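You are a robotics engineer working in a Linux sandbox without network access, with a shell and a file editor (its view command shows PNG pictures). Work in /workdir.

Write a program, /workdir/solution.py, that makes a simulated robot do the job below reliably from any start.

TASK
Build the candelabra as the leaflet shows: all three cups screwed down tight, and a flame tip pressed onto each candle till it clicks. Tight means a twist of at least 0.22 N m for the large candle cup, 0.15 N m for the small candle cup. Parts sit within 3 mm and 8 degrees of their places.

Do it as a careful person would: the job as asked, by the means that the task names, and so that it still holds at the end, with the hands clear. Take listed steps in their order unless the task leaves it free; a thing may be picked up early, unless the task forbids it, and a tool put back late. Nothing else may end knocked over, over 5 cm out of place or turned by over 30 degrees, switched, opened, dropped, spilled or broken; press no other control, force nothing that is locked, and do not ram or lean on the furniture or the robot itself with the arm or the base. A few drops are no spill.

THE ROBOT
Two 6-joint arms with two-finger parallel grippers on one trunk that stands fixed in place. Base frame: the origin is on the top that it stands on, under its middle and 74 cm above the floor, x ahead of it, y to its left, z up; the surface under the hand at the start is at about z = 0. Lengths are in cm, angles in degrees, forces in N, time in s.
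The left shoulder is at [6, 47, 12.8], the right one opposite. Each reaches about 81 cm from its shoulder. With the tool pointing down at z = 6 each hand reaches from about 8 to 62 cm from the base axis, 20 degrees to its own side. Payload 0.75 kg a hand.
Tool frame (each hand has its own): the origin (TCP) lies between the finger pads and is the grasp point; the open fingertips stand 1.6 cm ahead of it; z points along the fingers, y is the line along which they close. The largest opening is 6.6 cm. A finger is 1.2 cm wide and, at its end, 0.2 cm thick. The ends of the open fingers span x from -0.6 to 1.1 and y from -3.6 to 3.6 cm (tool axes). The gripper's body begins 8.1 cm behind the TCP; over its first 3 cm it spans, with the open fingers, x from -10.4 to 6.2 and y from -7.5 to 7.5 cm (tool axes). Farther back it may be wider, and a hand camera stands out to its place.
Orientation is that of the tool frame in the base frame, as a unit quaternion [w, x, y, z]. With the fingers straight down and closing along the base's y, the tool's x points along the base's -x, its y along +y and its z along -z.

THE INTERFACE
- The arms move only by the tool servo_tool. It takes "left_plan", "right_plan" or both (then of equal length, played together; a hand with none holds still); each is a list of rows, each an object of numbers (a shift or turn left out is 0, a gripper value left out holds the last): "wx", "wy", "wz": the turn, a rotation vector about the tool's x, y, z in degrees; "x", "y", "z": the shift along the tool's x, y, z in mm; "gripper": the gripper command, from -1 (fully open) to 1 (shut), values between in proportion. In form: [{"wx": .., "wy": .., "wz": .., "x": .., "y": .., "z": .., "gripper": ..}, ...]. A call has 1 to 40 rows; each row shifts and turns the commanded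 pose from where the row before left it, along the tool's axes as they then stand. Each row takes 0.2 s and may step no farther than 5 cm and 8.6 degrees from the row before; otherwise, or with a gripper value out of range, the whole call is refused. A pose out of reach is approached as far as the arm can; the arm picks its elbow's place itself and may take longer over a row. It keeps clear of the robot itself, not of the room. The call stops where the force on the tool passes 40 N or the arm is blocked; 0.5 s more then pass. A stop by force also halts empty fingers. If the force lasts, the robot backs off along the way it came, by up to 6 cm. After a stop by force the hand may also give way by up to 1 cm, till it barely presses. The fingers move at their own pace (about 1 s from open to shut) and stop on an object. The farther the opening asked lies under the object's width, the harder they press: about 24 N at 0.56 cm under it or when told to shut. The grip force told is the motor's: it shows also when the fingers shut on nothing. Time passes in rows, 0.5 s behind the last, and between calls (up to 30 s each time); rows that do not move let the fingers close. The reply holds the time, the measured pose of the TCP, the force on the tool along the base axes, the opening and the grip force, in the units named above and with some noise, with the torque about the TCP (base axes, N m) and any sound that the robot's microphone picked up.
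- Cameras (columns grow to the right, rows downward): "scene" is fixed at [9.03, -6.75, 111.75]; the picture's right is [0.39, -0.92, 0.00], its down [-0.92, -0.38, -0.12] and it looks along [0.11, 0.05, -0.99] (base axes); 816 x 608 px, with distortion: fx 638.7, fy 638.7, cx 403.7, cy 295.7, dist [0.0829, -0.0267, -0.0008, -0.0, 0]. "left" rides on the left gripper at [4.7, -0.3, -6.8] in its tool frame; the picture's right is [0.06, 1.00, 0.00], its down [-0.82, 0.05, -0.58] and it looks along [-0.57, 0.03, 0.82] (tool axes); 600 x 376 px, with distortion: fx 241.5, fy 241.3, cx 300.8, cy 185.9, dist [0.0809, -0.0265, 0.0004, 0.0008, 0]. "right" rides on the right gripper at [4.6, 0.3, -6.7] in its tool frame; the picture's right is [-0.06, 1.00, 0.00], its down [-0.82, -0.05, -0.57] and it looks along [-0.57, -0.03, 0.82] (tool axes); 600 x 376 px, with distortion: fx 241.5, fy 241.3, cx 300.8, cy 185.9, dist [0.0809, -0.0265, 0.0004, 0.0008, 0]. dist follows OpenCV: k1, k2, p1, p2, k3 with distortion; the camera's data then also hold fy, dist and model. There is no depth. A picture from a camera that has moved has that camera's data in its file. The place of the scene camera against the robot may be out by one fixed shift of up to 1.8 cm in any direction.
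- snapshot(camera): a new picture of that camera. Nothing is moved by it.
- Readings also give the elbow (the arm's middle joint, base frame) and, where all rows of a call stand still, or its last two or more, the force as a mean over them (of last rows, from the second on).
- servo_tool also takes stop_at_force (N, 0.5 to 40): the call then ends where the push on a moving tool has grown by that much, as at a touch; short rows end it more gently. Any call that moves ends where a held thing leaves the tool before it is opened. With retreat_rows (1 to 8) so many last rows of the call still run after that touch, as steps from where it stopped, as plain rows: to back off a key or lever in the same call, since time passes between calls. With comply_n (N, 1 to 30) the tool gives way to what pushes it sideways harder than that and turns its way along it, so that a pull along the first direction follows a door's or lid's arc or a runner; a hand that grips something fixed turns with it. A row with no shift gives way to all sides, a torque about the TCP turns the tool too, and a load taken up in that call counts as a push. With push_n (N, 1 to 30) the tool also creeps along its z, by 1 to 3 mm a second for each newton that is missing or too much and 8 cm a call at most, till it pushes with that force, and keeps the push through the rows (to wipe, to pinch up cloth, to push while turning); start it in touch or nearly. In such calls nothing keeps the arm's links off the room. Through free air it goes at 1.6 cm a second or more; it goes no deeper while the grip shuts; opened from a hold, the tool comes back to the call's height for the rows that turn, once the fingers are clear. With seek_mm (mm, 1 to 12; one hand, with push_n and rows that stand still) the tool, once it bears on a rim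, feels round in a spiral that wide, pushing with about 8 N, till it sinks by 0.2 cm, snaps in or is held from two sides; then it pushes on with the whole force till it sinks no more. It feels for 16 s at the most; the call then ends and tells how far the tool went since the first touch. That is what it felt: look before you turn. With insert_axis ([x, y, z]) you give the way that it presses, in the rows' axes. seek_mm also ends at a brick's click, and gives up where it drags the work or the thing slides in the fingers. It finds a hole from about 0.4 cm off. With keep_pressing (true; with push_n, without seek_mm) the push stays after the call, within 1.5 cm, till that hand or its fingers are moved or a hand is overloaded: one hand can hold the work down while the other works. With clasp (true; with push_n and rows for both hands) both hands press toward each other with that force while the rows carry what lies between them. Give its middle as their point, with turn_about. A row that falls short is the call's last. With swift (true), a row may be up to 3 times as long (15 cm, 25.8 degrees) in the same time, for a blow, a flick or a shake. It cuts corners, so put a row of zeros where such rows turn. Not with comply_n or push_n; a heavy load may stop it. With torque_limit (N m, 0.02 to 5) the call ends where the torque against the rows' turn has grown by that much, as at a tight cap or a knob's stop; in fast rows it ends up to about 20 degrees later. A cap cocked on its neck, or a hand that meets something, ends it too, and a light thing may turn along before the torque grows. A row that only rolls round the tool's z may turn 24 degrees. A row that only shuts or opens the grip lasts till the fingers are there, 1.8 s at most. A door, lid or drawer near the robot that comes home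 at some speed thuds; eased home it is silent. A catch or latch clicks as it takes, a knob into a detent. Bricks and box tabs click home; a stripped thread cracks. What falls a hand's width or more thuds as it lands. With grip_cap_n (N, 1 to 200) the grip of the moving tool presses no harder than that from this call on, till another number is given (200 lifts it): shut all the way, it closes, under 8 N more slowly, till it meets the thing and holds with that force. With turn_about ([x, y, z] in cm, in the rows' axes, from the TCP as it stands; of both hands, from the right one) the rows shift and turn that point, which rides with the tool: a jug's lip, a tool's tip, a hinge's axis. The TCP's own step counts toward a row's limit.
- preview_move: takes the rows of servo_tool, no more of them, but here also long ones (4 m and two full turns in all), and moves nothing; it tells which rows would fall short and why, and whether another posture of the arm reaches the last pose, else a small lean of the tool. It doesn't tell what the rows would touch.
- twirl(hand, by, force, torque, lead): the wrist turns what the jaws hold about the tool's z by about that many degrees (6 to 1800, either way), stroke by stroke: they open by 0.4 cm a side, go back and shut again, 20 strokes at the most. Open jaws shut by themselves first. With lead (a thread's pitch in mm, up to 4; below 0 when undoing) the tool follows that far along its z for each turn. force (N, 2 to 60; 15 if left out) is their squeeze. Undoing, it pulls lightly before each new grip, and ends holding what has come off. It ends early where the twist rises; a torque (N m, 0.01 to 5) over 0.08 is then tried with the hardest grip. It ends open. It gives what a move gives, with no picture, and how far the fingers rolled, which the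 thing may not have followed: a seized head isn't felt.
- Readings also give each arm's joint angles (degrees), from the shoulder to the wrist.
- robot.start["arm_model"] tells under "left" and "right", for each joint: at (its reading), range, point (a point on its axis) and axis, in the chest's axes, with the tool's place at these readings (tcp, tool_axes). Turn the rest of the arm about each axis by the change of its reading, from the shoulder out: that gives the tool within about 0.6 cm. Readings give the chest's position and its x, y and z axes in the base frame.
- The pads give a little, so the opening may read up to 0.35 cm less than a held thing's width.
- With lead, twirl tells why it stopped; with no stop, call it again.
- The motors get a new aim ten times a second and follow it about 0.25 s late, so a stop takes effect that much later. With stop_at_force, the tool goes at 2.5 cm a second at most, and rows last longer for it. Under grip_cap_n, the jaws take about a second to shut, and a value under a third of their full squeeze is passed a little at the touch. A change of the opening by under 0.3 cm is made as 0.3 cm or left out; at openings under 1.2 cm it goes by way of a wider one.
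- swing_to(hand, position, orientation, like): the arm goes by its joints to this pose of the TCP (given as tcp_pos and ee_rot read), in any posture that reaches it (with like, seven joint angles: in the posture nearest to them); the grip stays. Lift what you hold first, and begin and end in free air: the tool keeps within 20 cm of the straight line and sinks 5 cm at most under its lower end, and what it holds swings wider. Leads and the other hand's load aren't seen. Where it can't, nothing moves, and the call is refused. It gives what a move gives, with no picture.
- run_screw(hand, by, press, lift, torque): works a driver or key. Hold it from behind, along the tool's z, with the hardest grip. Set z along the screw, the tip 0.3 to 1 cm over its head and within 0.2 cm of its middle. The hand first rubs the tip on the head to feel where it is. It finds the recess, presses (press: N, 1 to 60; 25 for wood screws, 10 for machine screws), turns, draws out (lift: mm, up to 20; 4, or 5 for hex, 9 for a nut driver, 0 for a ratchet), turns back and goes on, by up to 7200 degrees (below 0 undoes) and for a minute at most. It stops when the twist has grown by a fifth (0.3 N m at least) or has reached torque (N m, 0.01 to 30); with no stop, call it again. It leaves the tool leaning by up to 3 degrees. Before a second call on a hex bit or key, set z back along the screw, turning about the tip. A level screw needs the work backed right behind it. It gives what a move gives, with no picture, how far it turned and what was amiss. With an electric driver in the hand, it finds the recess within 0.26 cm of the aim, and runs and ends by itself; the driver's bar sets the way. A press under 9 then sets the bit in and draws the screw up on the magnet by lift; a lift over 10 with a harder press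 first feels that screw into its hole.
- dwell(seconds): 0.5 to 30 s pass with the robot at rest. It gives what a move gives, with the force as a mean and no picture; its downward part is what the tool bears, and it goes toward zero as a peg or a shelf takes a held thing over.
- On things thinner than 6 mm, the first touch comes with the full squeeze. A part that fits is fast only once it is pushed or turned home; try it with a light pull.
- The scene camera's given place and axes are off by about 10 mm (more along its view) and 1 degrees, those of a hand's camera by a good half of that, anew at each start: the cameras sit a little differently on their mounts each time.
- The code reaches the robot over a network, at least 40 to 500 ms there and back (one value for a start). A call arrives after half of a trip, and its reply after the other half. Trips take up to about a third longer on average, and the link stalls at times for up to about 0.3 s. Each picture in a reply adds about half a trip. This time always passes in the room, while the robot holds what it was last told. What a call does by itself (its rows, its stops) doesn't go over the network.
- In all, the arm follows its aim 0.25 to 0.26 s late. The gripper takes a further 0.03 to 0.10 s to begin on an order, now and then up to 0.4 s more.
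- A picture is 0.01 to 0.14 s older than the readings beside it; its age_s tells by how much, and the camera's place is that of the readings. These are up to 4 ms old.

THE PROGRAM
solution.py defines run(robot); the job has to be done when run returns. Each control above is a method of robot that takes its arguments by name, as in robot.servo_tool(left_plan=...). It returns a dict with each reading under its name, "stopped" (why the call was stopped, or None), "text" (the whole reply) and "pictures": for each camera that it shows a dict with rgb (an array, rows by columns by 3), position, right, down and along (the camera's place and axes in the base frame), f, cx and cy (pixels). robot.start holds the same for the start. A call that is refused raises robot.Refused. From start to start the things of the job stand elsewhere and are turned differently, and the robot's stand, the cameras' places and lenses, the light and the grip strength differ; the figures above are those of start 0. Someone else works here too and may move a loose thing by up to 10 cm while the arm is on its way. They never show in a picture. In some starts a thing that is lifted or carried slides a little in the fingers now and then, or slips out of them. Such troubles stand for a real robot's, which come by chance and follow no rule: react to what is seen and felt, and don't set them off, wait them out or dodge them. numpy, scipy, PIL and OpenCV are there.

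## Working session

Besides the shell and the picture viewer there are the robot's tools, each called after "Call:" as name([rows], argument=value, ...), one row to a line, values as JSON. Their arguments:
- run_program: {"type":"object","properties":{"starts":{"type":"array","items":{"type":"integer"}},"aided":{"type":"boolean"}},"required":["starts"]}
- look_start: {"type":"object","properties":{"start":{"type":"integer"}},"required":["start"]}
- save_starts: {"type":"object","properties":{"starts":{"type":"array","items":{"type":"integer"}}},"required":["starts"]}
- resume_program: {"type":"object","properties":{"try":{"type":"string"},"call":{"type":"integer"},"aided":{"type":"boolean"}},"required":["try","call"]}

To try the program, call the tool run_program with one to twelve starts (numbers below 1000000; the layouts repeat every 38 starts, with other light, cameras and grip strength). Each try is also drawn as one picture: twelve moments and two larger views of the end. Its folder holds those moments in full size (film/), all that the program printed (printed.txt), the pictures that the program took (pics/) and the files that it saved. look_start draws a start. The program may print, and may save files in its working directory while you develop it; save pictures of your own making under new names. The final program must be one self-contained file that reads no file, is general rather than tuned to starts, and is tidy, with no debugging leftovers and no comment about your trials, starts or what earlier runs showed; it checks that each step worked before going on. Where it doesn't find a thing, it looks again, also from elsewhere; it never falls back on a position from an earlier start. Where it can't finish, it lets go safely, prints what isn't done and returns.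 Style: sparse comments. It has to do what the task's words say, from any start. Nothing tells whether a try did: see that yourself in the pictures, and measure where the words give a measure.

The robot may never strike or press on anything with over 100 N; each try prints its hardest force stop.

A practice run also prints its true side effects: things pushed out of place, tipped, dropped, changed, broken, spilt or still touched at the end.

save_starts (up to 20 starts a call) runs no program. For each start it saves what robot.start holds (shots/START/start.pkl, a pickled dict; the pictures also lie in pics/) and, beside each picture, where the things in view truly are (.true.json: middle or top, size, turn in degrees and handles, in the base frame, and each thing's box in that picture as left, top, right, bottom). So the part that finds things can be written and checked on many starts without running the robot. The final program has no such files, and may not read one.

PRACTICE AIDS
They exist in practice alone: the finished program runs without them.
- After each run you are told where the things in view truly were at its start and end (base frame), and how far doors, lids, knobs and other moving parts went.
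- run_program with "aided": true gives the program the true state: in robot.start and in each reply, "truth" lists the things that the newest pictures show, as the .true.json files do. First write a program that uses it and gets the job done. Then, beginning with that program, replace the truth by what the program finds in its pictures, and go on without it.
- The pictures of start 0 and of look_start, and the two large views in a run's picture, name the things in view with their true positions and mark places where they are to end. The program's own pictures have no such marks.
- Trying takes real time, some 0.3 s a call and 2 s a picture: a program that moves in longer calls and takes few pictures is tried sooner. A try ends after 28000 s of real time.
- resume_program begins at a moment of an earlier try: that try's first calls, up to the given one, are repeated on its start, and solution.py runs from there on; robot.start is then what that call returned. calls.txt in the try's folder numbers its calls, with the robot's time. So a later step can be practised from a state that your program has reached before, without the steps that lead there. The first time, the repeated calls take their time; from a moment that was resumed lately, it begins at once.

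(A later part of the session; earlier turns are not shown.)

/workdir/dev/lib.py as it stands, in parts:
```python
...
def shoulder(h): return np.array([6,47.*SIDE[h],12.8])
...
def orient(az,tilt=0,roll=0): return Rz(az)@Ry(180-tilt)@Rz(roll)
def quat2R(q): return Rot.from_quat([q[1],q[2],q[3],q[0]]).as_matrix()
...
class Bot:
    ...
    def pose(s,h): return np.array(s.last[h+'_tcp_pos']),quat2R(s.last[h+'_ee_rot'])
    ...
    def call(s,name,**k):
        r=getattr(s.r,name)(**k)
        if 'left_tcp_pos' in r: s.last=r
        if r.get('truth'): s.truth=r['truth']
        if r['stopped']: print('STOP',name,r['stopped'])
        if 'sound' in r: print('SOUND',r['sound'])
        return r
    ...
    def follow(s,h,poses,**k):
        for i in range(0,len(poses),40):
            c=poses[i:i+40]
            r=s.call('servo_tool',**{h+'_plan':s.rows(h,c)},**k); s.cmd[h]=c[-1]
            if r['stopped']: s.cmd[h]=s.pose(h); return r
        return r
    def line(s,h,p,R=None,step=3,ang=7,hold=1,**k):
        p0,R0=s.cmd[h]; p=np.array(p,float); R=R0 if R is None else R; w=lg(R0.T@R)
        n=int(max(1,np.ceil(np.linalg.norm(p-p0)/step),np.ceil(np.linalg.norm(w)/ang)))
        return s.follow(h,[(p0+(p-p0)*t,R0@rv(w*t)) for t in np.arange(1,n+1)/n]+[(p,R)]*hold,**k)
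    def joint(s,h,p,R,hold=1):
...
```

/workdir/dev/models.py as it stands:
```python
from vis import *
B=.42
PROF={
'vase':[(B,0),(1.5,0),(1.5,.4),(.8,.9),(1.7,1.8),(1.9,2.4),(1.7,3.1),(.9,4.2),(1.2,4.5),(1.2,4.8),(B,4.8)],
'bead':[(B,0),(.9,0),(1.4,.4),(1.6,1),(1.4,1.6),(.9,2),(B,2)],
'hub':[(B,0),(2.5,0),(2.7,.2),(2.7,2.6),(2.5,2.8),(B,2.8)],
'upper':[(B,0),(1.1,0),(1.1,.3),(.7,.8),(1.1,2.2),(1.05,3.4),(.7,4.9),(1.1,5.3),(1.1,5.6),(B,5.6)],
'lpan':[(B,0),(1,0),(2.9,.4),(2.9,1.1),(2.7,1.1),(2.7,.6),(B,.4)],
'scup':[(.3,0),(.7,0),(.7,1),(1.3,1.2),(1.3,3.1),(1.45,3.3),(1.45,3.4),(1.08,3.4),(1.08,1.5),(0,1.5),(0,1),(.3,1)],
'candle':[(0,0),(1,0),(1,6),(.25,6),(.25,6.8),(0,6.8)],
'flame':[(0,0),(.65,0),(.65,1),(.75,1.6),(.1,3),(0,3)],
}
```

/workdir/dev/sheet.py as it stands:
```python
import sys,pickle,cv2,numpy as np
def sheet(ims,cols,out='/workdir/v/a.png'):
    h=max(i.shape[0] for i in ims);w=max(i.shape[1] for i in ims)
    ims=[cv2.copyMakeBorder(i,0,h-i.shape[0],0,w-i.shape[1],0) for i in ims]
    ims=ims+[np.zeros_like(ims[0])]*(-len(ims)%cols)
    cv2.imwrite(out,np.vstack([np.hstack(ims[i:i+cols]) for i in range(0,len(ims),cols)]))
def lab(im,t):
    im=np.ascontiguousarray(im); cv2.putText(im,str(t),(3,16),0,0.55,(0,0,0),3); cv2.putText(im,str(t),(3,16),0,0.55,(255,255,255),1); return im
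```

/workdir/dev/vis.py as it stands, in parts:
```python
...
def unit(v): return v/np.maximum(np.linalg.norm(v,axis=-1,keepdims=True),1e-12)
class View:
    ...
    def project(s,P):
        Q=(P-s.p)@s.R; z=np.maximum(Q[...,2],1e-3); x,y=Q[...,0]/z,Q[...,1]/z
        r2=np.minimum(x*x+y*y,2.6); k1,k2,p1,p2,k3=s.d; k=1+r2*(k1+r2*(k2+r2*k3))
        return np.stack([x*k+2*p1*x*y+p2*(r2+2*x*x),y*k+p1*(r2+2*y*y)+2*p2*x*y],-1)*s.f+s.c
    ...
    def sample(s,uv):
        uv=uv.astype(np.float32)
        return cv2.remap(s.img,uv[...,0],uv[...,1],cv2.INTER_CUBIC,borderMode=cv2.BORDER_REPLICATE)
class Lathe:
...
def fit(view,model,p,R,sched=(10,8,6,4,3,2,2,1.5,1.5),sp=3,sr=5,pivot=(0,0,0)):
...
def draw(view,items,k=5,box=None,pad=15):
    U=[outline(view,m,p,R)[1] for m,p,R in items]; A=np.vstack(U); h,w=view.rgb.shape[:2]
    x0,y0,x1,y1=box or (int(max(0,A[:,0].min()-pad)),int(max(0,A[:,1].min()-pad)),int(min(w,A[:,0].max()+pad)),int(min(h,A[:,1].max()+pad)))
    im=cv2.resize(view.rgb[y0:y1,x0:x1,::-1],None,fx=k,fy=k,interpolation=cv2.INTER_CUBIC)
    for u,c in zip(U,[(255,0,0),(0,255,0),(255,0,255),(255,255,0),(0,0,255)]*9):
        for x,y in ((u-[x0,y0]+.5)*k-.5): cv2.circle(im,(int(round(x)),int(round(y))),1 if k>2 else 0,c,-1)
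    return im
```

View /workdir/v/a.png

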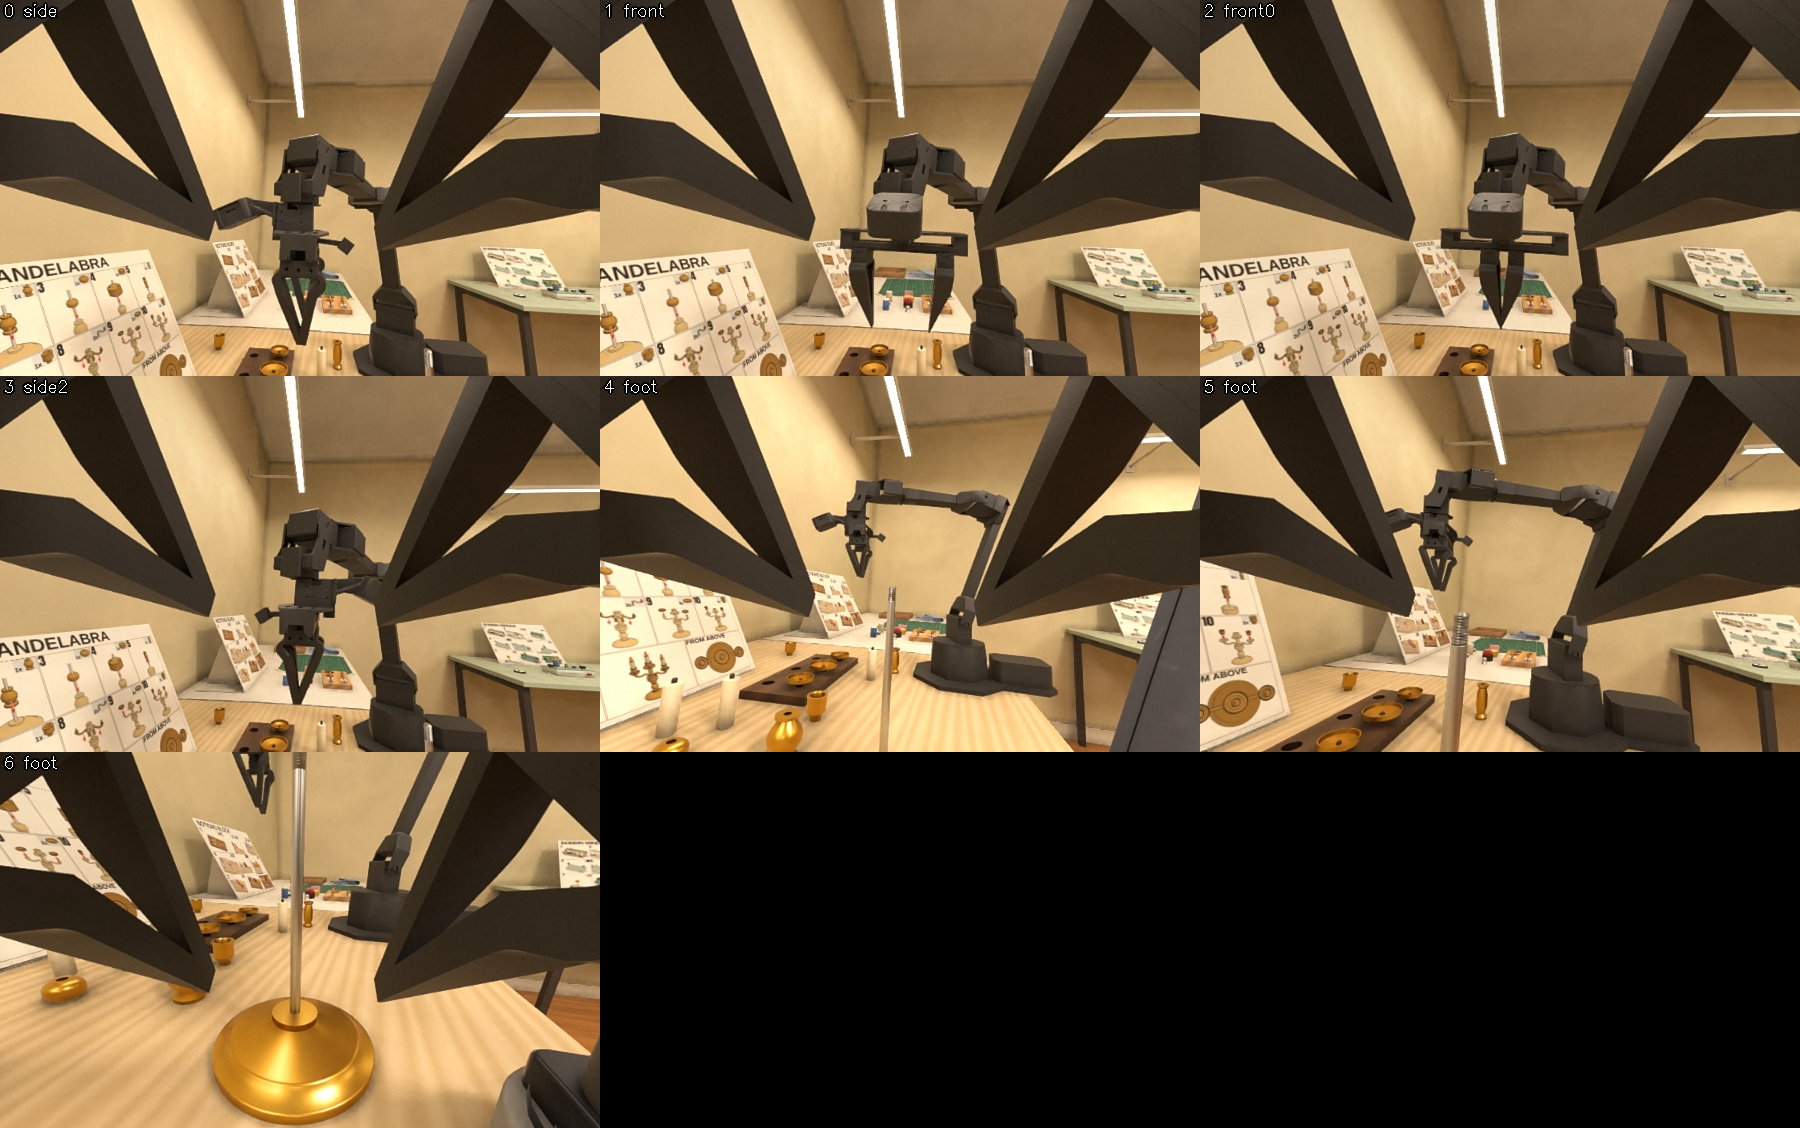

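```bash
cd /workdir/dev; cat > t3.py <<'EOF'
from models import *; from sheet import *
L=pickle.load(open('../runs/007_start2/log.pkl','rb'))
def rect(v,o,ex,ey,xr,yr,k=30,g=2):
    X,Y=np.meshgrid(np.arange(xr[0],xr[1],1/k),np.arange(yr[1],yr[0],-1/k))
    im=np.clip(v.sample(v.project(o+X[...,None]*ex+Y[...,None]*ey)),0,255)
    im=np.ascontiguousarray((255*(im/255)**.6).astype(np.uint8)[:,:,::-1]); ov=im.copy()
    for x in np.arange(np.ceil(xr[0]/g)*g,xr[1],g): cv2.line(ov,(int((x-xr[0])*k),0),(int((x-xr[0])*k),9999),(255,0,0),1); cv2.putText(im,'%g'%x,(int((x-xr[0])*k)+2,12),0,.4,(0,0,255))
    for y in np.arange(np.ceil(yr[0]/g)*g,yr[1],g): cv2.line(ov,(0,int((yr[1]-y)*k)),(9999,int((yr[1]-y)*k)),(255,0,0),1); cv2.putText(im,'%g'%y,(2,int((yr[1]-y)*k)-2),0,.4,(0,0,255))
    return cv2.addWeighted(im,.75,ov,.25,0)
if __name__=='__main__':
    ims=[]
    for i,ax in((0,0),(1,1)):
        l=L[i]; v=View(l['pic']); p=np.array(l['state']['right_tcp_pos']); R=quat2R(l['state']['right_ee_rot'])
        ims.append(rect(v,p,R[:,ax],-R[:,2],(-12,9),(-4,26),k=26))
    PROF['foot']=[(0,0),(6,0),(6,.5),(5,1.2),(4.6,1.2),(1.5,2.4),(1.5,2.7),(.36,2.7),(.36,19.6),(.28,19.7),(0,19.7)]
    v=View(L[6]['pic']); m=Lathe(PROF['foot']); p,R,q,C=fit(v,m,[14.8,-7.6,0],np.eye(3),sched=(16,16,10,8,6,4,3,2,2,1.5,1.5)); print(p,lg(R),q)
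    ims.append(draw(v,[(m,p,R)],k=3,box=(215,0,400,200))[::-1,::-1])
    v=View(L[5]['pic']); d=unit((p-v.p)*[1,1,0])
    ims.append(rect(v,p,np.cross(d,[0,0,1]),np.array([0,0,1.]),(-2,2),(15.5,21),k=120,g=.5))
    sheet(ims,4)
EOF
python3 t3.py
```

```text
[16.00168777 -8.6282063  -1.92735941] [9.82856547 0.22057461 0.01849467] 0.30316501502762594
```

View /workdir/v/a.png

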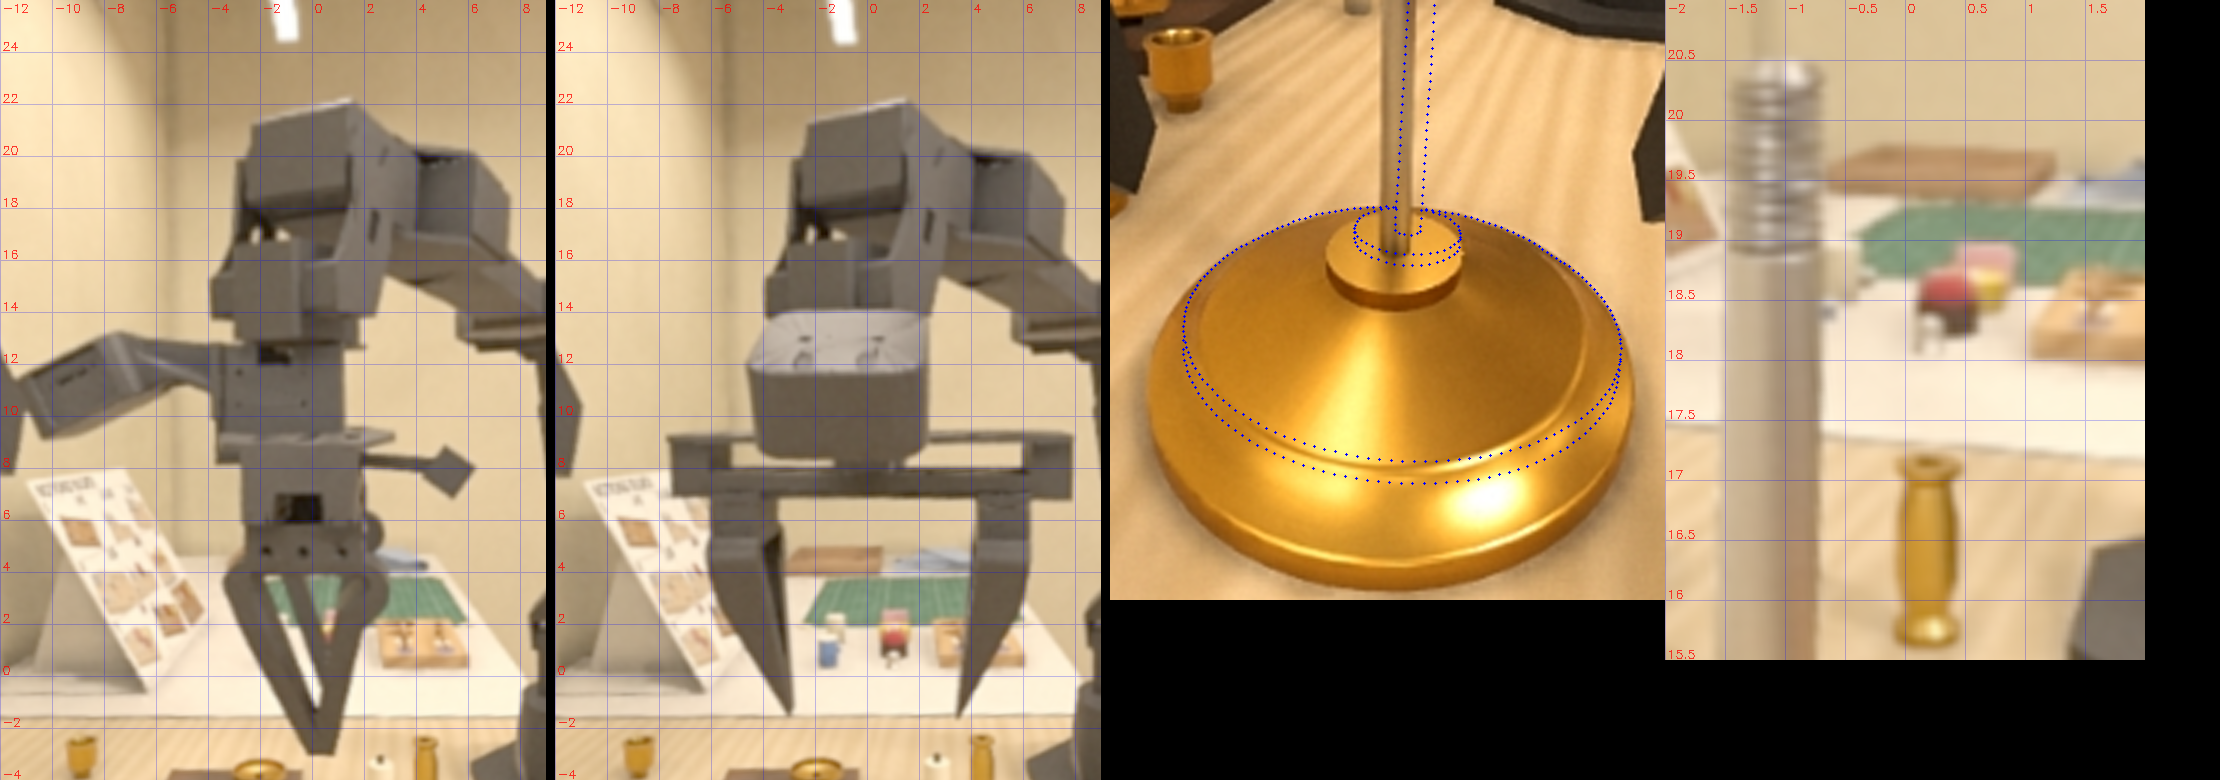

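```bash
cd /workdir
cat > solution.py <<'EOF'
import sys,time; sys.path.insert(0,'/workdir/dev')
from models import *
np.set_printoptions(precision=2,suppress=True,linewidth=200)
def run(robot):
    b=Bot(robot); rng=np.random.default_rng(0); D=[]
    b.joint('right',[30,-30,24],orient(30))
    for h,P in (('left',[21,0,23]),('left',[29.3,0,19]),('right',[30,-30,10])):
        P=np.array(P,float); R=orient(0)
        b.joint(h,P,R)
        r=b.call('swing_to',hand=h,position=list(P),orientation=[0,0,1,0]); print('swing',b.pose(h)[0]-P,r['time'])
        q0=ik(h,P,R)
        def send(us,tag):
            b.follow(h,[fk(h,u) for u in us]); D.append(dict(h=h,tag=tag,u=us,y=ik(h,*b.pose(h)),q=b.q(h),q0=q0,t=b.last['time'],F=b.last[h+'_force']))
        sg=np.array([1,-1,1,1,-1,1])
        for a in list(np.arange(.2,1.3,.2))+list(np.arange(1.,-1.3,-.2))+list(np.arange(-1,1.3,.2)): send([q0+a*sg]*2,'sweep')
        for a in [1.2,1.2,0.6,0.6,0.6]: send([q0+a*sg]*2,'hold')
        for k in range(10):
            a=rng.uniform(.7,1.2)*(-1)**(k+1); send([q0+a*sg]*2+[q0+(a-.45*np.sign(a))*sg],'relax')
        for k in range(4):
            send([q0+sg*a for a in (1,1,-.8,-.8,.65,.65,-.55,-.55,.45,.45,-.38,-.38,.3,.3,0)],'dither')
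        if h=='left' and P[0]>25: b.joint(h,[30,35,24],orient(0))
    pickle.dump(D,open('D.pkl','wb'))
EOF
```

```text
(no output)
```

Call:
run_program(starts=[2,14])

```text
start 2: the program ran to its end; ended at 205 s after 155 calls; force stops 0; side effects: none; picture: runs/008_start2/film.png
truly, at the start (base frame, cm): candelabra foot middle [14.8, -7.6, 9.9], turned -176.0 degrees; vase column middle [27.0, -11.8, 2.4], turned 134.0 degrees; column bead middle [38.4, -9.0, 1.0], turned 131.0 degrees; arm hub middle [10.4, 22.7, 1.4], turned -119.0 degrees; upper column middle [20.9, -44.5, 2.8], turned 85.0 degrees; large drip pan middle [35.1, -36.0, 2.6], turned -90.0 degrees; candle arm middle [43.6, 27.7, 0.7], turned -165.0 degrees; small drip pan middle [35.1, -44.5, 2.6], turned -90.0 degrees; candle arm middle [21.9, 17.2, 0.7], turned 175.0 degrees; small drip pan middle [35.1, -27.5, 2.6], turned -90.0 degrees; battery candle middle [38.6, -16.0, 3.4], turned 138.0 degrees; battery candle middle [25.0, -38.3, 3.4], turned -30.0 degrees; battery candle middle [43.9, -12.8, 3.4], turned 167.0 degrees; large candle cup middle [53.5, 16.0, 1.7], turned 145.0 degrees; small candle cup middle [28.0, -20.5, 1.7], turned 47.0 degrees; small candle cup middle [52.3, -49.9, 1.7], turned 146.0 degrees
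truly, at the end (base frame, cm): candelabra foot middle [14.8, -7.6, 9.9], turned -176.0 degrees; vase column middle [27.0, -11.8, 2.4], turned 134.0 degrees; column bead middle [38.4, -9.0, 1.0], turned 131.0 degrees; arm hub middle [10.4, 22.7, 1.4], turned -119.0 degrees; upper column middle [20.9, -44.5, 2.8], turned 85.0 degrees; large drip pan middle [35.1, -36.0, 2.6], turned -90.0 degrees; candle arm middle [43.6, 27.7, 0.7], turned -165.0 degrees; small drip pan middle [35.1, -44.5, 2.6], turned -90.0 degrees; candle arm middle [21.9, 17.2, 0.7], turned 175.0 degrees; small drip pan middle [35.1, -27.5, 2.6], turned -90.0 degrees; battery candle middle [38.6, -16.0, 3.4], turned 138.0 degrees; battery candle middle [25.0, -38.3, 3.4], turned -30.0 degrees; battery candle middle [43.9, -12.8, 3.4], turned 167.0 degrees; large candle cup middle [53.5, 16.0, 1.7], turned 145.0 degrees; small candle cup middle [28.0, -20.5, 1.7], turned 47.0 degrees; small candle cup middle [52.3, -49.9, 1.7], turned 146.0 degrees
swing [ 0.04  0.03 -1.1 ] 4.1
swing [-0.17  0.11 -0.87] 70.7
swing [-0.06  0.   -0.11] 141.0

start 14: the program ran to its end; ended at 209 s after 155 calls; force stops 0; side effects: none; picture: runs/008_start14/film.png
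truly, at the start (base frame, cm): candelabra foot middle [17.0, -17.0, 9.9], turned 1.0 degrees; vase column middle [14.1, -3.0, 2.4], turned -129.0 degrees; column bead middle [19.3, -31.5, 1.0], turned -48.0 degrees; arm hub middle [14.4, 8.6, 1.4], turned 112.0 degrees; upper column middle [34.8, 8.3, 2.8], turned 10.0 degrees; large drip pan middle [31.4, -18.5, 2.6], turned -88.0 degrees; candle arm middle [42.6, 7.1, 0.7], turned -82.0 degrees; small drip pan middle [31.7, -27.0, 2.6], turned -88.0 degrees; candle arm middle [27.2, 0.8, 1.5], turned -155.0 degrees; small drip pan middle [31.1, -10.0, 2.6], turned -88.0 degrees; battery candle middle [43.5, -34.9, 3.4], turned 134.0 degrees; battery candle middle [23.4, -37.4, 3.4], turned 114.0 degrees; battery candle middle [29.5, -47.1, 3.4], turned 12.0 degrees; large candle cup middle [3.6, 30.0, 1.7], turned -69.0 degrees; small candle cup middle [35.9, -40.5, 1.7], turned -82.0 degrees; small candle cup middle [45.1, -12.7, 1.7], turned 12.0 degrees
truly, at the end (base frame, cm): candelabra foot middle [17.0, -17.0, 9.9], turned 1.0 degrees; vase column middle [14.1, -3.0, 2.4], turned -129.0 degrees; column bead middle [19.3, -31.5, 1.0], turned -48.0 degrees; arm hub middle [14.4, 8.6, 1.4], turned 112.0 degrees; upper column middle [34.8, 8.3, 2.8], turned 10.0 degrees; large drip pan middle [31.4, -18.5, 2.6], turned -88.0 degrees; candle arm middle [42.6, 7.1, 0.7], turned -82.0 degrees; small drip pan middle [31.7, -27.0, 2.6], turned -88.0 degrees; candle arm middle [27.2, 0.8, 1.5], turned -155.0 degrees; small drip pan middle [31.1, -10.0, 2.6], turned -88.0 degrees; battery candle middle [43.5, -34.9, 3.4], turned 134.0 degrees; battery candle middle [23.4, -37.4, 3.4], turned 114.0 degrees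; battery candle middle [29.5, -47.1, 3.4], turned 12.0 degrees; large candle cup middle [3.6, 30.0, 1.7], turned -69.0 degrees; small candle cup middle [35.9, -40.5, 1.7], turned -82.0 degrees; small candle cup middle [45.1, -12.7, 1.7], turned 12.0 degrees
swing [-0.06  0.04 -0.86] 4.2
swing [-0.12  0.21 -1.09] 71.8
swing [-0.05 -0.06 -0.14] 143.3
```

```bash
cd /workdir/dev; cat > t4.py <<'EOF'
from sheet import *; import glob
ims=[]
for f in sorted(glob.glob('../runs/008*/D.pkl')):
    D=pickle.load(open(f,'rb')); n=len(D)//3
    for k in range(3):
        d=D[k*n:(k+1)*n]
        for j in range(6):
            im=np.full((200,300,3),255,np.uint8); P=lambda a,b:(int(150+a*110),int(100-b*110))
            cv2.line(im,P(-2,0),P(2,0),(200,200,200)); cv2.line(im,P(0,-2),P(0,2),(200,200,200))
            for y in(-.5,.5): cv2.line(im,P(-2,y),P(2,y),(230,230,230))
            pts=[P(e['u'][0][j]-e['q0'][j],e['u'][0][j]-e['y'][j]) for e in d if e['tag']in('sweep',)]
            cv2.polylines(im,[np.array(pts)],0,(255,0,0))
            for e in d:
                if e['tag']=='relax': cv2.circle(im,P(e['u'][0][j]-e['q0'][j],e['u'][0][j]-e['y'][j]),2,(0,0,255),-1)
                if e['tag']=='dither': cv2.circle(im,P(0,e['q0'][j]-e['y'][j]),2,(0,150,0),-1)
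            ims.append(lab(im,f'{k} J{j+1}'))
sheet(ims,6)
EOF
python3 t4.py
```

```text
(no output)
```

View /workdir/v/a.png

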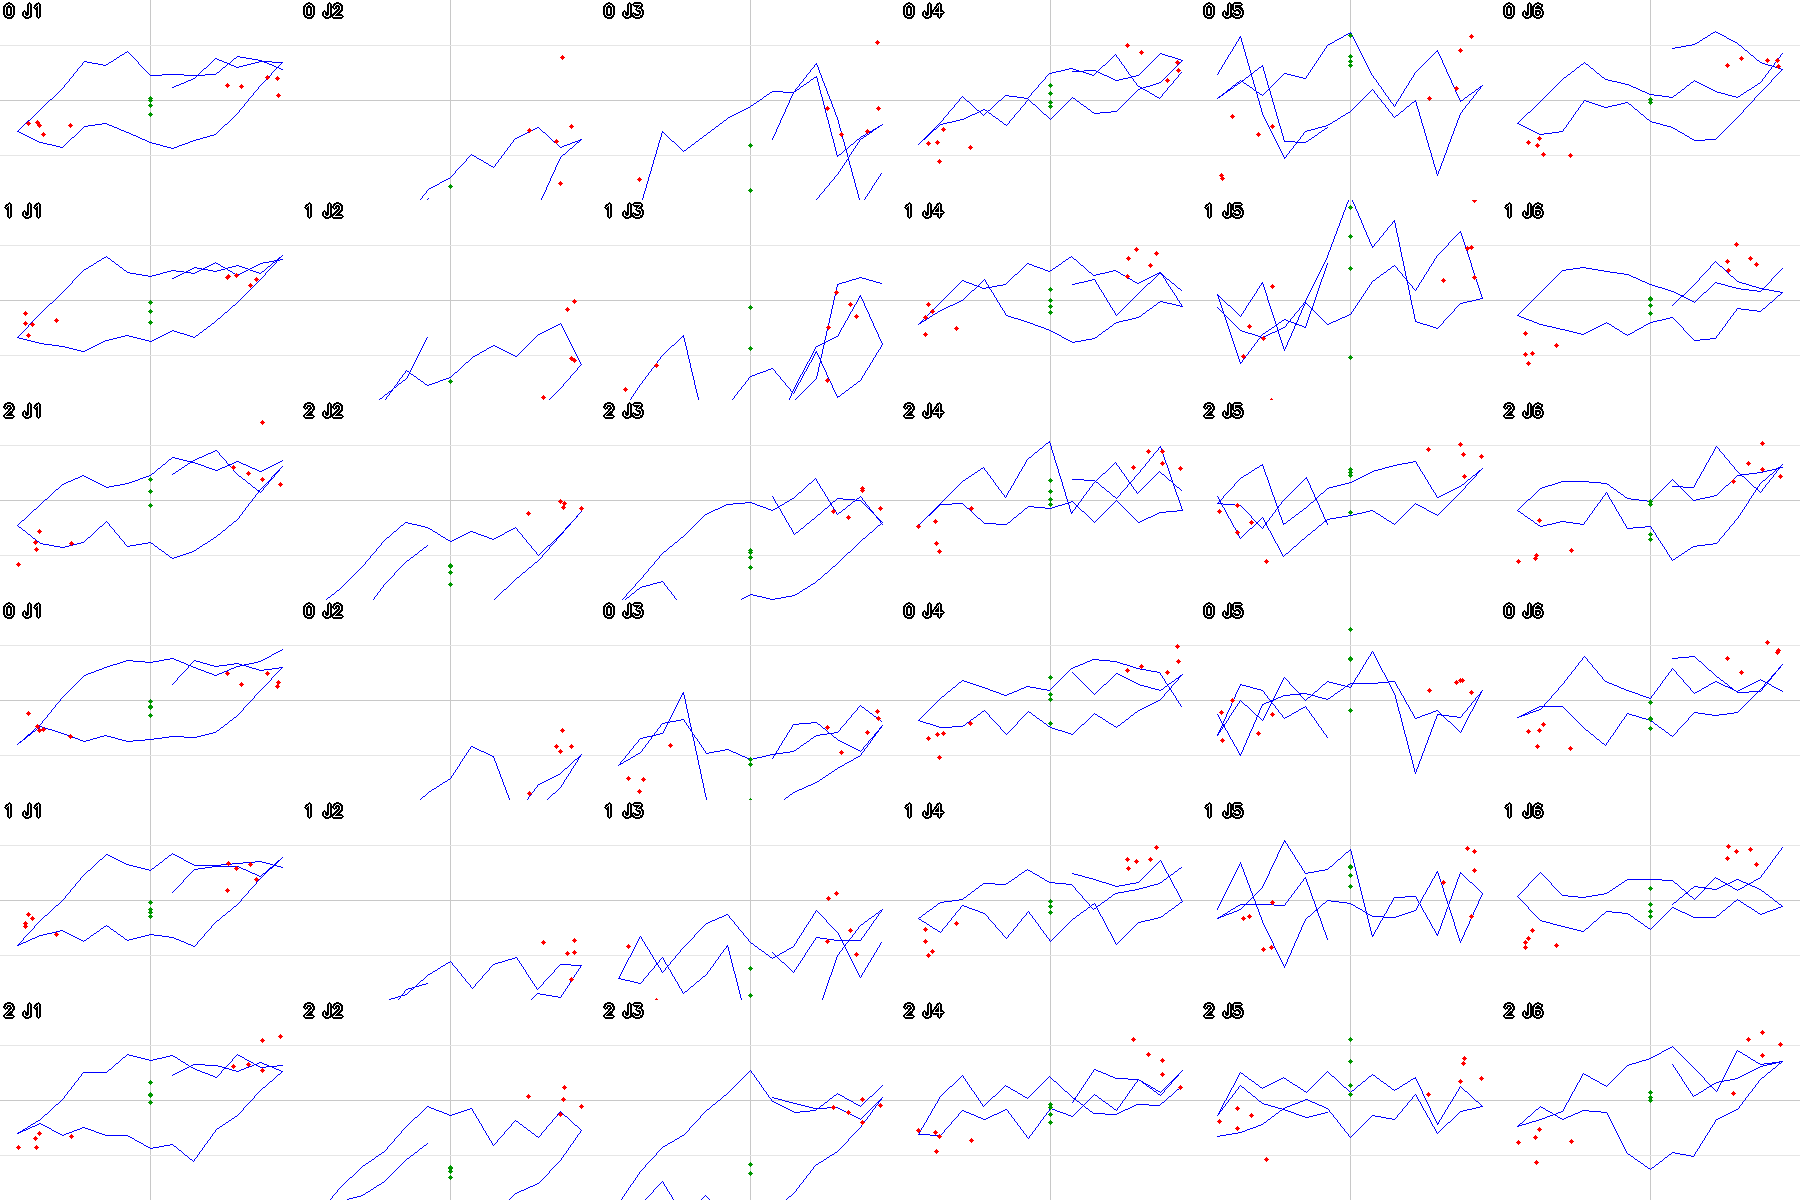

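```bash
cd /workdir/dev; cat > t5.py <<'EOF'
from models import *; import glob
from scipy.optimize import least_squares
np.set_printoptions(precision=3,suppress=True,linewidth=200)
D=[]
for s in (1,77,115): D+=[('right',d['q'],*d['pose']) for d in pickle.load(open(f'../runs/006_start{s}/D.pkl','rb')) if d['tag']=='r']
for l in pickle.load(open('../runs/005_start1/log.pkl','rb')):
    for h in SIDE: D.append((h,np.delete(l['state'][h+'_joint angles'],2),np.array(l['state'][h+'_tcp_pos']),quat2R(l['state'][h+'_ee_rot'])))
def f(x,h,q):
    s=-SIDE[h]; R=Rz(s*q[0])@Ry(q[1]); e=shoulder(h)+[x[0],x[1]*s,x[2]]+R@[6+x[3],0,30+x[4]]
    R=R@Ry(q[2]); w=e+R@[0,0,30+x[5]]; R=R@Rz(s*q[3])@Ry(q[4])@Rz(s*q[5]); return w+R@[x[6],0,20+x[7]],R
o=least_squares(lambda x:np.concatenate([f(x,h,q)[0]-p for h,q,p,R in D]),np.zeros(8)); print(o.x,o.fun.std(),np.std([lg(f(o.x,h,q)[1].T@R) for h,q,p,R in D],0))
np.set_printoptions(precision=2)
D=pickle.load(open('../runs/008_start2/D.pkl','rb')); n=len(D)//3
for k in (1,):
    print(D[k*n]['q0'])
    for e in D[k*n:(k+1)*n]: print(e['tag'],'%5.2f'%(e['u'][0][0]-e['q0'][0]),e['q']-e['q0'],e['u'][0]-e['q'],fk(e['h'],e['y'])[0]-fk(e['h'],e['q0'])[0])
EOF
python3 t5.py
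```

```text
[-0.016 -0.009  0.015 -0.041 -0.005  0.011 -0.009 -0.018] 0.023730498733740224 [0.053 0.059 0.07 ]
[ 63.63  37.7   40.51  -0.   101.79  63.63]
sweep  0.20 [0.07 0.6  0.69 0.1  0.01 0.17] [ 0.13 -0.8  -0.49  0.1  -0.21  0.03] [-0.17  0.1  -0.85]
sweep  0.40 [ 0.07  0.6   0.79  0.3  -0.49  0.27] [ 0.33 -1.   -0.39  0.1   0.09  0.13] [-0.17 -0.07 -0.92]
sweep  0.60 [ 0.27  0.6   0.89  0.5  -0.59  0.47] [ 0.33 -1.2  -0.29  0.1  -0.01  0.13] [-0.39 -0.2  -0.92]
sweep  0.80 [ 0.57  0.6   0.99  0.6  -0.69  0.57] [ 0.23 -1.4  -0.19  0.2  -0.11  0.23] [-0.6  -0.31 -0.97]
sweep  1.00 [ 0.77  0.5   1.19  0.7  -0.89  0.87] [ 0.23 -1.5  -0.19  0.3  -0.11  0.13] [-0.83 -0.44 -1.07]
sweep  1.20 [ 0.77  0.5   1.19  1.3  -1.09  1.17] [ 0.43 -1.7   0.01 -0.1  -0.11  0.03] [-1.01 -0.58 -1.06]
sweep  1.00 [ 0.77  0.5   1.29  1.1  -0.99  1.07] [ 0.23 -1.5  -0.29 -0.1  -0.01 -0.07] [-1.   -0.55 -1.07]
sweep  0.80 [ 0.77  0.5   1.29  1.1  -0.89  0.77] [ 0.03 -1.3  -0.49 -0.3   0.09  0.03] [-0.99 -0.52 -1.09]
sweep  0.60 [ 0.77  0.5   1.49  1.   -0.99  0.77] [-0.17 -1.1  -0.89 -0.4   0.39 -0.17] [-0.97 -0.48 -1.15]
sweep  0.40 [ 0.77  0.5   1.39  0.5  -0.79  0.47] [-0.37 -0.9  -0.99 -0.1   0.39 -0.07] [-0.85 -0.32 -1.14]
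sweep  0.20 [ 0.57  0.5   1.39  0.4  -0.59  0.27] [-0.37 -0.7  -1.19 -0.2   0.39 -0.07] [-0.61 -0.17 -1.12]
sweep  0.00 [ 0.27  0.6   1.29  0.4  -0.59  0.27] [-0.27 -0.6  -1.29 -0.4   0.59 -0.27] [-0.41 -0.1  -1.14]
sweep -0.20 [ 0.17  1.1   0.19  0.    0.51 -0.13] [-0.37 -0.9  -0.39 -0.2  -0.31 -0.07] [-0.17  0.07 -1.02]
sweep -0.40 [-0.13  1.1   0.19  0.    0.41 -0.43] [-0.27 -0.7  -0.59 -0.4  -0.01  0.03] [ 0.11  0.17 -1.04]
sweep -0.60 [-0.33  1.2   0.09 -0.3   0.61 -0.43] [-0.27 -0.6  -0.69 -0.3  -0.01 -0.17] [ 0.26  0.3  -1.15]
sweep -0.80 [-0.53  1.6  -0.31 -0.6   1.11 -0.63] [-0.27 -0.8  -0.49 -0.2  -0.31 -0.17] [ 0.58  0.48 -1.32]
sweep -1.00 [-0.63  1.6  -0.21 -0.7   0.71 -0.93] [-0.37 -0.6  -0.79 -0.3   0.29 -0.07] [ 0.74  0.43 -1.32]
sweep -1.20 [-0.83  1.8  -0.31 -1.    1.01 -1.23] [-0.37 -0.6  -0.89 -0.2   0.19  0.03] [ 0.91  0.58 -1.38]
sweep -1.00 [-0.83  1.8  -0.51 -1.    1.21 -1.23] [-0.17 -0.8  -0.49 -0.   -0.21  0.23] [ 0.9   0.61 -1.37]
sweep -0.80 [-0.83  1.8  -0.31 -0.8   0.61 -0.93] [ 0.03 -1.   -0.49 -0.    0.19  0.13] [ 0.9   0.45 -1.43]
sweep -0.60 [-0.83  1.8  -0.31 -0.8   0.81 -0.73] [ 0.23 -1.2  -0.29  0.2  -0.21  0.13] [ 0.88  0.49 -1.44]
sweep -0.40 [-0.83  1.8  -0.31 -0.6   0.61 -0.43] [ 0.43 -1.4  -0.09  0.2  -0.21  0.03] [ 0.83  0.41 -1.43]
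sweep -0.20 [-0.53  1.8  -0.11 -0.4   0.41 -0.43] [ 0.33 -1.6  -0.09  0.2  -0.21  0.23] [ 0.6   0.24 -1.49]
sweep  0.00 [-0.33  1.7   0.39 -0.1  -0.09 -0.23] [ 0.33 -1.7  -0.39  0.1   0.09  0.23] [ 0.29  0.09 -1.74]
sweep  0.20 [-0.23  1.7   0.69  0.1  -0.29  0.07] [ 0.43 -1.9  -0.49  0.1   0.09  0.13] [ 0.18  0.05 -1.9 ]
sweep  0.40 [ 0.07  1.7   0.69  0.5  -0.19  0.27] [ 0.33 -2.1  -0.29 -0.1  -0.21  0.13] [-0.21 -0.12 -1.84]
sweep  0.60 [ 0.27  1.7   0.69  0.6  -0.09  0.37] [ 0.33 -2.3  -0.09 -0.   -0.51  0.23] [-0.42 -0.17 -1.81]
sweep  0.80 [ 0.47  1.4   0.89  0.8  -0.49  0.57] [ 0.33 -2.2  -0.09 -0.   -0.31  0.23] [-0.58 -0.34 -1.7 ]
sweep  1.00 [ 0.67  1.    1.39  0.9  -1.19  0.77] [ 0.33 -2.   -0.39  0.1   0.19  0.23] [-0.75 -0.49 -1.61]
sweep  1.20 [ 0.87  1.    1.49  0.9  -1.09  0.77] [ 0.33 -2.2  -0.29  0.3  -0.11  0.43] [-1.   -0.56 -1.59]
hold  1.20 [ 0.87  1.    1.49  0.9  -1.09  0.77] [ 0.33 -2.2  -0.29  0.3  -0.11  0.43] [-1.01 -0.57 -1.56]
hold  1.20 [ 0.87  0.9   1.39  0.9  -1.09  0.77] [ 0.33 -2.1  -0.19  0.3  -0.11  0.43] [-1.02 -0.57 -1.54]
hold  0.60 [ 0.97  0.9   1.39  0.7  -1.09  0.67] [-0.37 -1.5  -0.79 -0.1   0.49 -0.07] [-0.93 -0.53 -1.54]
hold  0.60 [ 0.87  0.9   1.49  0.7  -1.09  0.67] [-0.27 -1.5  -0.89 -0.1   0.49 -0.07] [-0.92 -0.52 -1.53]
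hold  0.60 [ 0.87  0.9   1.49  0.7  -1.09  0.67] [-0.27 -1.5  -0.89 -0.1   0.49 -0.07] [-0.92 -0.51 -1.52]
relax -1.11 [-1.03  1.8  -0.61 -0.5   1.11 -0.93] [-0.08 -0.7  -0.49 -0.61 -0.   -0.18] [ 0.94  0.58 -1.32]
relax  0.70 [ 0.57  1.6   1.19  0.5  -0.79  0.27] [ 0.13 -2.31 -0.49  0.2   0.09  0.43] [-0.56 -0.39 -1.97]
relax -1.13 [-0.93  1.7  -0.11 -0.8   0.91 -0.83] [-0.2  -0.58 -1.02 -0.33  0.22 -0.3 ] [ 0.93  0.66 -1.38]
relax  0.72 [ 0.37  1.6   0.89  0.4  -0.49  0.27] [ 0.35 -2.32 -0.17  0.32 -0.23  0.45] [-0.42 -0.28 -1.8 ]
relax -1.06 [-0.93  1.7  -0.21 -0.5   0.81 -0.83] [-0.13 -0.64 -0.85 -0.56  0.26 -0.23] [ 0.89  0.52 -1.41]
relax  0.79 [ 0.47  1.6   0.69  0.5  -0.39  0.37] [ 0.32 -2.39  0.1   0.29 -0.4   0.42] [-0.51 -0.34 -1.84]
relax -1.13 [-0.93  1.7  -0.01 -0.8   0.71 -0.83] [-0.2  -0.57 -1.12 -0.33  0.42 -0.3 ] [ 0.9   0.6  -1.54]
relax  0.97 [ 0.77  1.    1.49  0.7  -0.89  0.57] [ 0.2  -1.98 -0.52  0.27 -0.08  0.4 ] [-0.8  -0.39 -1.64]
relax -0.85 [-0.53  1.3   0.09 -0.6   0.51 -0.53] [-0.32 -0.45 -0.94 -0.25  0.34 -0.32] [ 0.57  0.44 -1.16]
relax  0.91 [ 0.67  1.2   1.09  0.5  -0.69  0.47] [ 0.24 -2.12 -0.18  0.41 -0.22  0.44] [-0.62 -0.38 -1.62]
dither  1.00 [ 0.07  1.2   0.89  0.1  -0.29  0.07] [ 0.93 -2.2   0.11  0.9  -0.71  0.93] [-0.12 -0.02 -1.56]
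dither  1.00 [ 0.07  1.2   0.99  0.1  -0.19 -0.13] [ 0.93 -2.2   0.01  0.9  -0.81  1.13] [-0.14 -0.   -1.54]
dither  1.00 [ 0.07  1.2   0.59  0.1  -0.19  0.07] [ 0.93 -2.2   0.41  0.9  -0.81  0.93] [-0.11 -0.09 -1.36]
dither  1.00 [ 0.07  1.1   1.09  0.2  -0.29  0.07] [ 0.93 -2.1  -0.09  0.8  -0.71  0.93] [-0.08  0.03 -1.53]
```

```bash
cd /workdir
cat > solution.py <<'EOF'
import sys,time; sys.path.insert(0,'/workdir/dev')
from models import *
np.set_printoptions(precision=2,suppress=True,linewidth=200)
def run(robot):
    b=Bot(robot); D=[]
    b.joint('right',[30,-30,24],orient(30))
    h='left'; P=np.array([21,0,23.]); R=orient(0)
    b.joint(h,P,R)
    r=b.call('swing_to',hand=h,position=list(P),orientation=[0,0,1,0])
    q0=ik(h,P,R)
    def send(us,tag):
        b.follow(h,[fk(h,u) for u in us]); D.append(dict(h=h,tag=tag,u=us,pose=b.pose(h),q=b.q(h),q0=q0,t=b.last['time'],F=b.last[h+'_force']))
    u=b.q(h)+[0,-1.3,-.6,0,0,0]; send([u]*3,-1); send([u]*3,-1)
    for j,st in ((3,.04),(4,.04),(0,.04),(1,.08)):
        for k in list(range(1,21))+list(range(19,-12,-1))+[0]:
            send([u+np.eye(6)[j]*k*st],j)
        u=b.q(h)+[0,-1.3,-.6,0,0,0]; send([u]*3,-1)
    pickle.dump(D,open('D.pkl','wb'))
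EOF
```

```text
(no output)
```

Call:
run_program(starts=[2], aided=true)

```text
start 2: the program ran to its end; ended at 190 s after 217 calls; force stops 0; side effects: none; picture: runs/009_start2/film.png
truly, at the start (base frame, cm): candelabra foot middle [14.8, -7.6, 9.9], turned -176.0 degrees; vase column middle [27.0, -11.8, 2.4], turned 134.0 degrees; column bead middle [38.4, -9.0, 1.0], turned 131.0 degrees; arm hub middle [10.4, 22.7, 1.4], turned -119.0 degrees; upper column middle [20.9, -44.5, 2.8], turned 85.0 degrees; large drip pan middle [35.1, -36.0, 2.6], turned -90.0 degrees; candle arm middle [43.6, 27.7, 0.7], turned -165.0 degrees; small drip pan middle [35.1, -44.5, 2.6], turned -90.0 degrees; candle arm middle [21.9, 17.2, 0.7], turned 175.0 degrees; small drip pan middle [35.1, -27.5, 2.6], turned -90.0 degrees; battery candle middle [38.6, -16.0, 3.4], turned 138.0 degrees; battery candle middle [25.0, -38.3, 3.4], turned -30.0 degrees; battery candle middle [43.9, -12.8, 3.4], turned 167.0 degrees; large candle cup middle [53.5, 16.0, 1.7], turned 145.0 degrees; small candle cup middle [28.0, -20.5, 1.7], turned 47.0 degrees; small candle cup middle [52.3, -49.9, 1.7], turned 146.0 degrees
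truly, at the end (base frame, cm): candelabra foot middle [14.8, -7.6, 9.9], turned -176.0 degrees; vase column middle [27.0, -11.8, 2.4], turned 134.0 degrees; column bead middle [38.4, -9.0, 1.0], turned 131.0 degrees; arm hub middle [10.4, 22.7, 1.4], turned -119.0 degrees; upper column middle [20.9, -44.5, 2.8], turned 85.0 degrees; large drip pan middle [35.1, -36.0, 2.6], turned -90.0 degrees; candle arm middle [43.6, 27.7, 0.7], turned -165.0 degrees; small drip pan middle [35.1, -44.5, 2.6], turned -90.0 degrees; candle arm middle [21.9, 17.2, 0.7], turned 175.0 degrees; small drip pan middle [35.1, -27.5, 2.6], turned -90.0 degrees; battery candle middle [38.6, -16.0, 3.4], turned 138.0 degrees; battery candle middle [25.0, -38.3, 3.4], turned -30.0 degrees; battery candle middle [43.9, -12.8, 3.4], turned 167.0 degrees; large candle cup middle [53.5, 16.0, 1.7], turned 145.0 degrees; small candle cup middle [28.0, -20.5, 1.7], turned 47.0 degrees; small candle cup middle [52.3, -49.9, 1.7], turned 146.0 degrees
```

```bash
cd /workdir/dev; cat > t4.py <<'EOF'
from sheet import *; from lib import *; import glob
D=pickle.load(open(glob.glob('../runs/009*/D.pkl')[0],'rb')); ims=[]
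for j in (3,4,0,1):
    d=[e for e in D if e['tag']==j]; im=np.full((400,480,3),255,np.uint8); Q=Rz(72.3)
    for y in np.arange(-1,1,.1): cv2.line(im,(0,int(200-y*300)),(999,int(200-y*300)),(225,225,225))
    X=np.array([Q@(e['pose'][0]-d[0]['pose'][0]) for e in d]); U=np.array([Q@(fk('left',e['u'][0])[0]-fk('left',d[0]['u'][0])[0]) for e in d])
    for a,c in enumerate([(0,0,255),(0,150,0),(255,0,0)]):
        cv2.polylines(im,[np.column_stack([np.arange(len(d))*9,200-X[:,a]*300]).astype(int)],0,c,2)
        cv2.polylines(im,[np.column_stack([np.arange(len(d))*9,200-U[:,a]*300]).astype(int)],0,c,1)
    ims.append(lab(im,f'J{j+1} red radial, green tang, blue z; grid 1mm'))
    print(j,np.ptp([e['q'] for e in d],axis=0).round(2))
sheet(ims,4)
EOF
python3 t4.py
```

```text
3 [0.  0.2 0.5 0.9 0.6 0. ]
4 [0.  0.1 0.7 0.  1.6 0. ]
0 [0.5 0.3 1.  0.  1.1 0.1]
1 [0.1 0.7 0.9 0.2 1.1 0.1]
```

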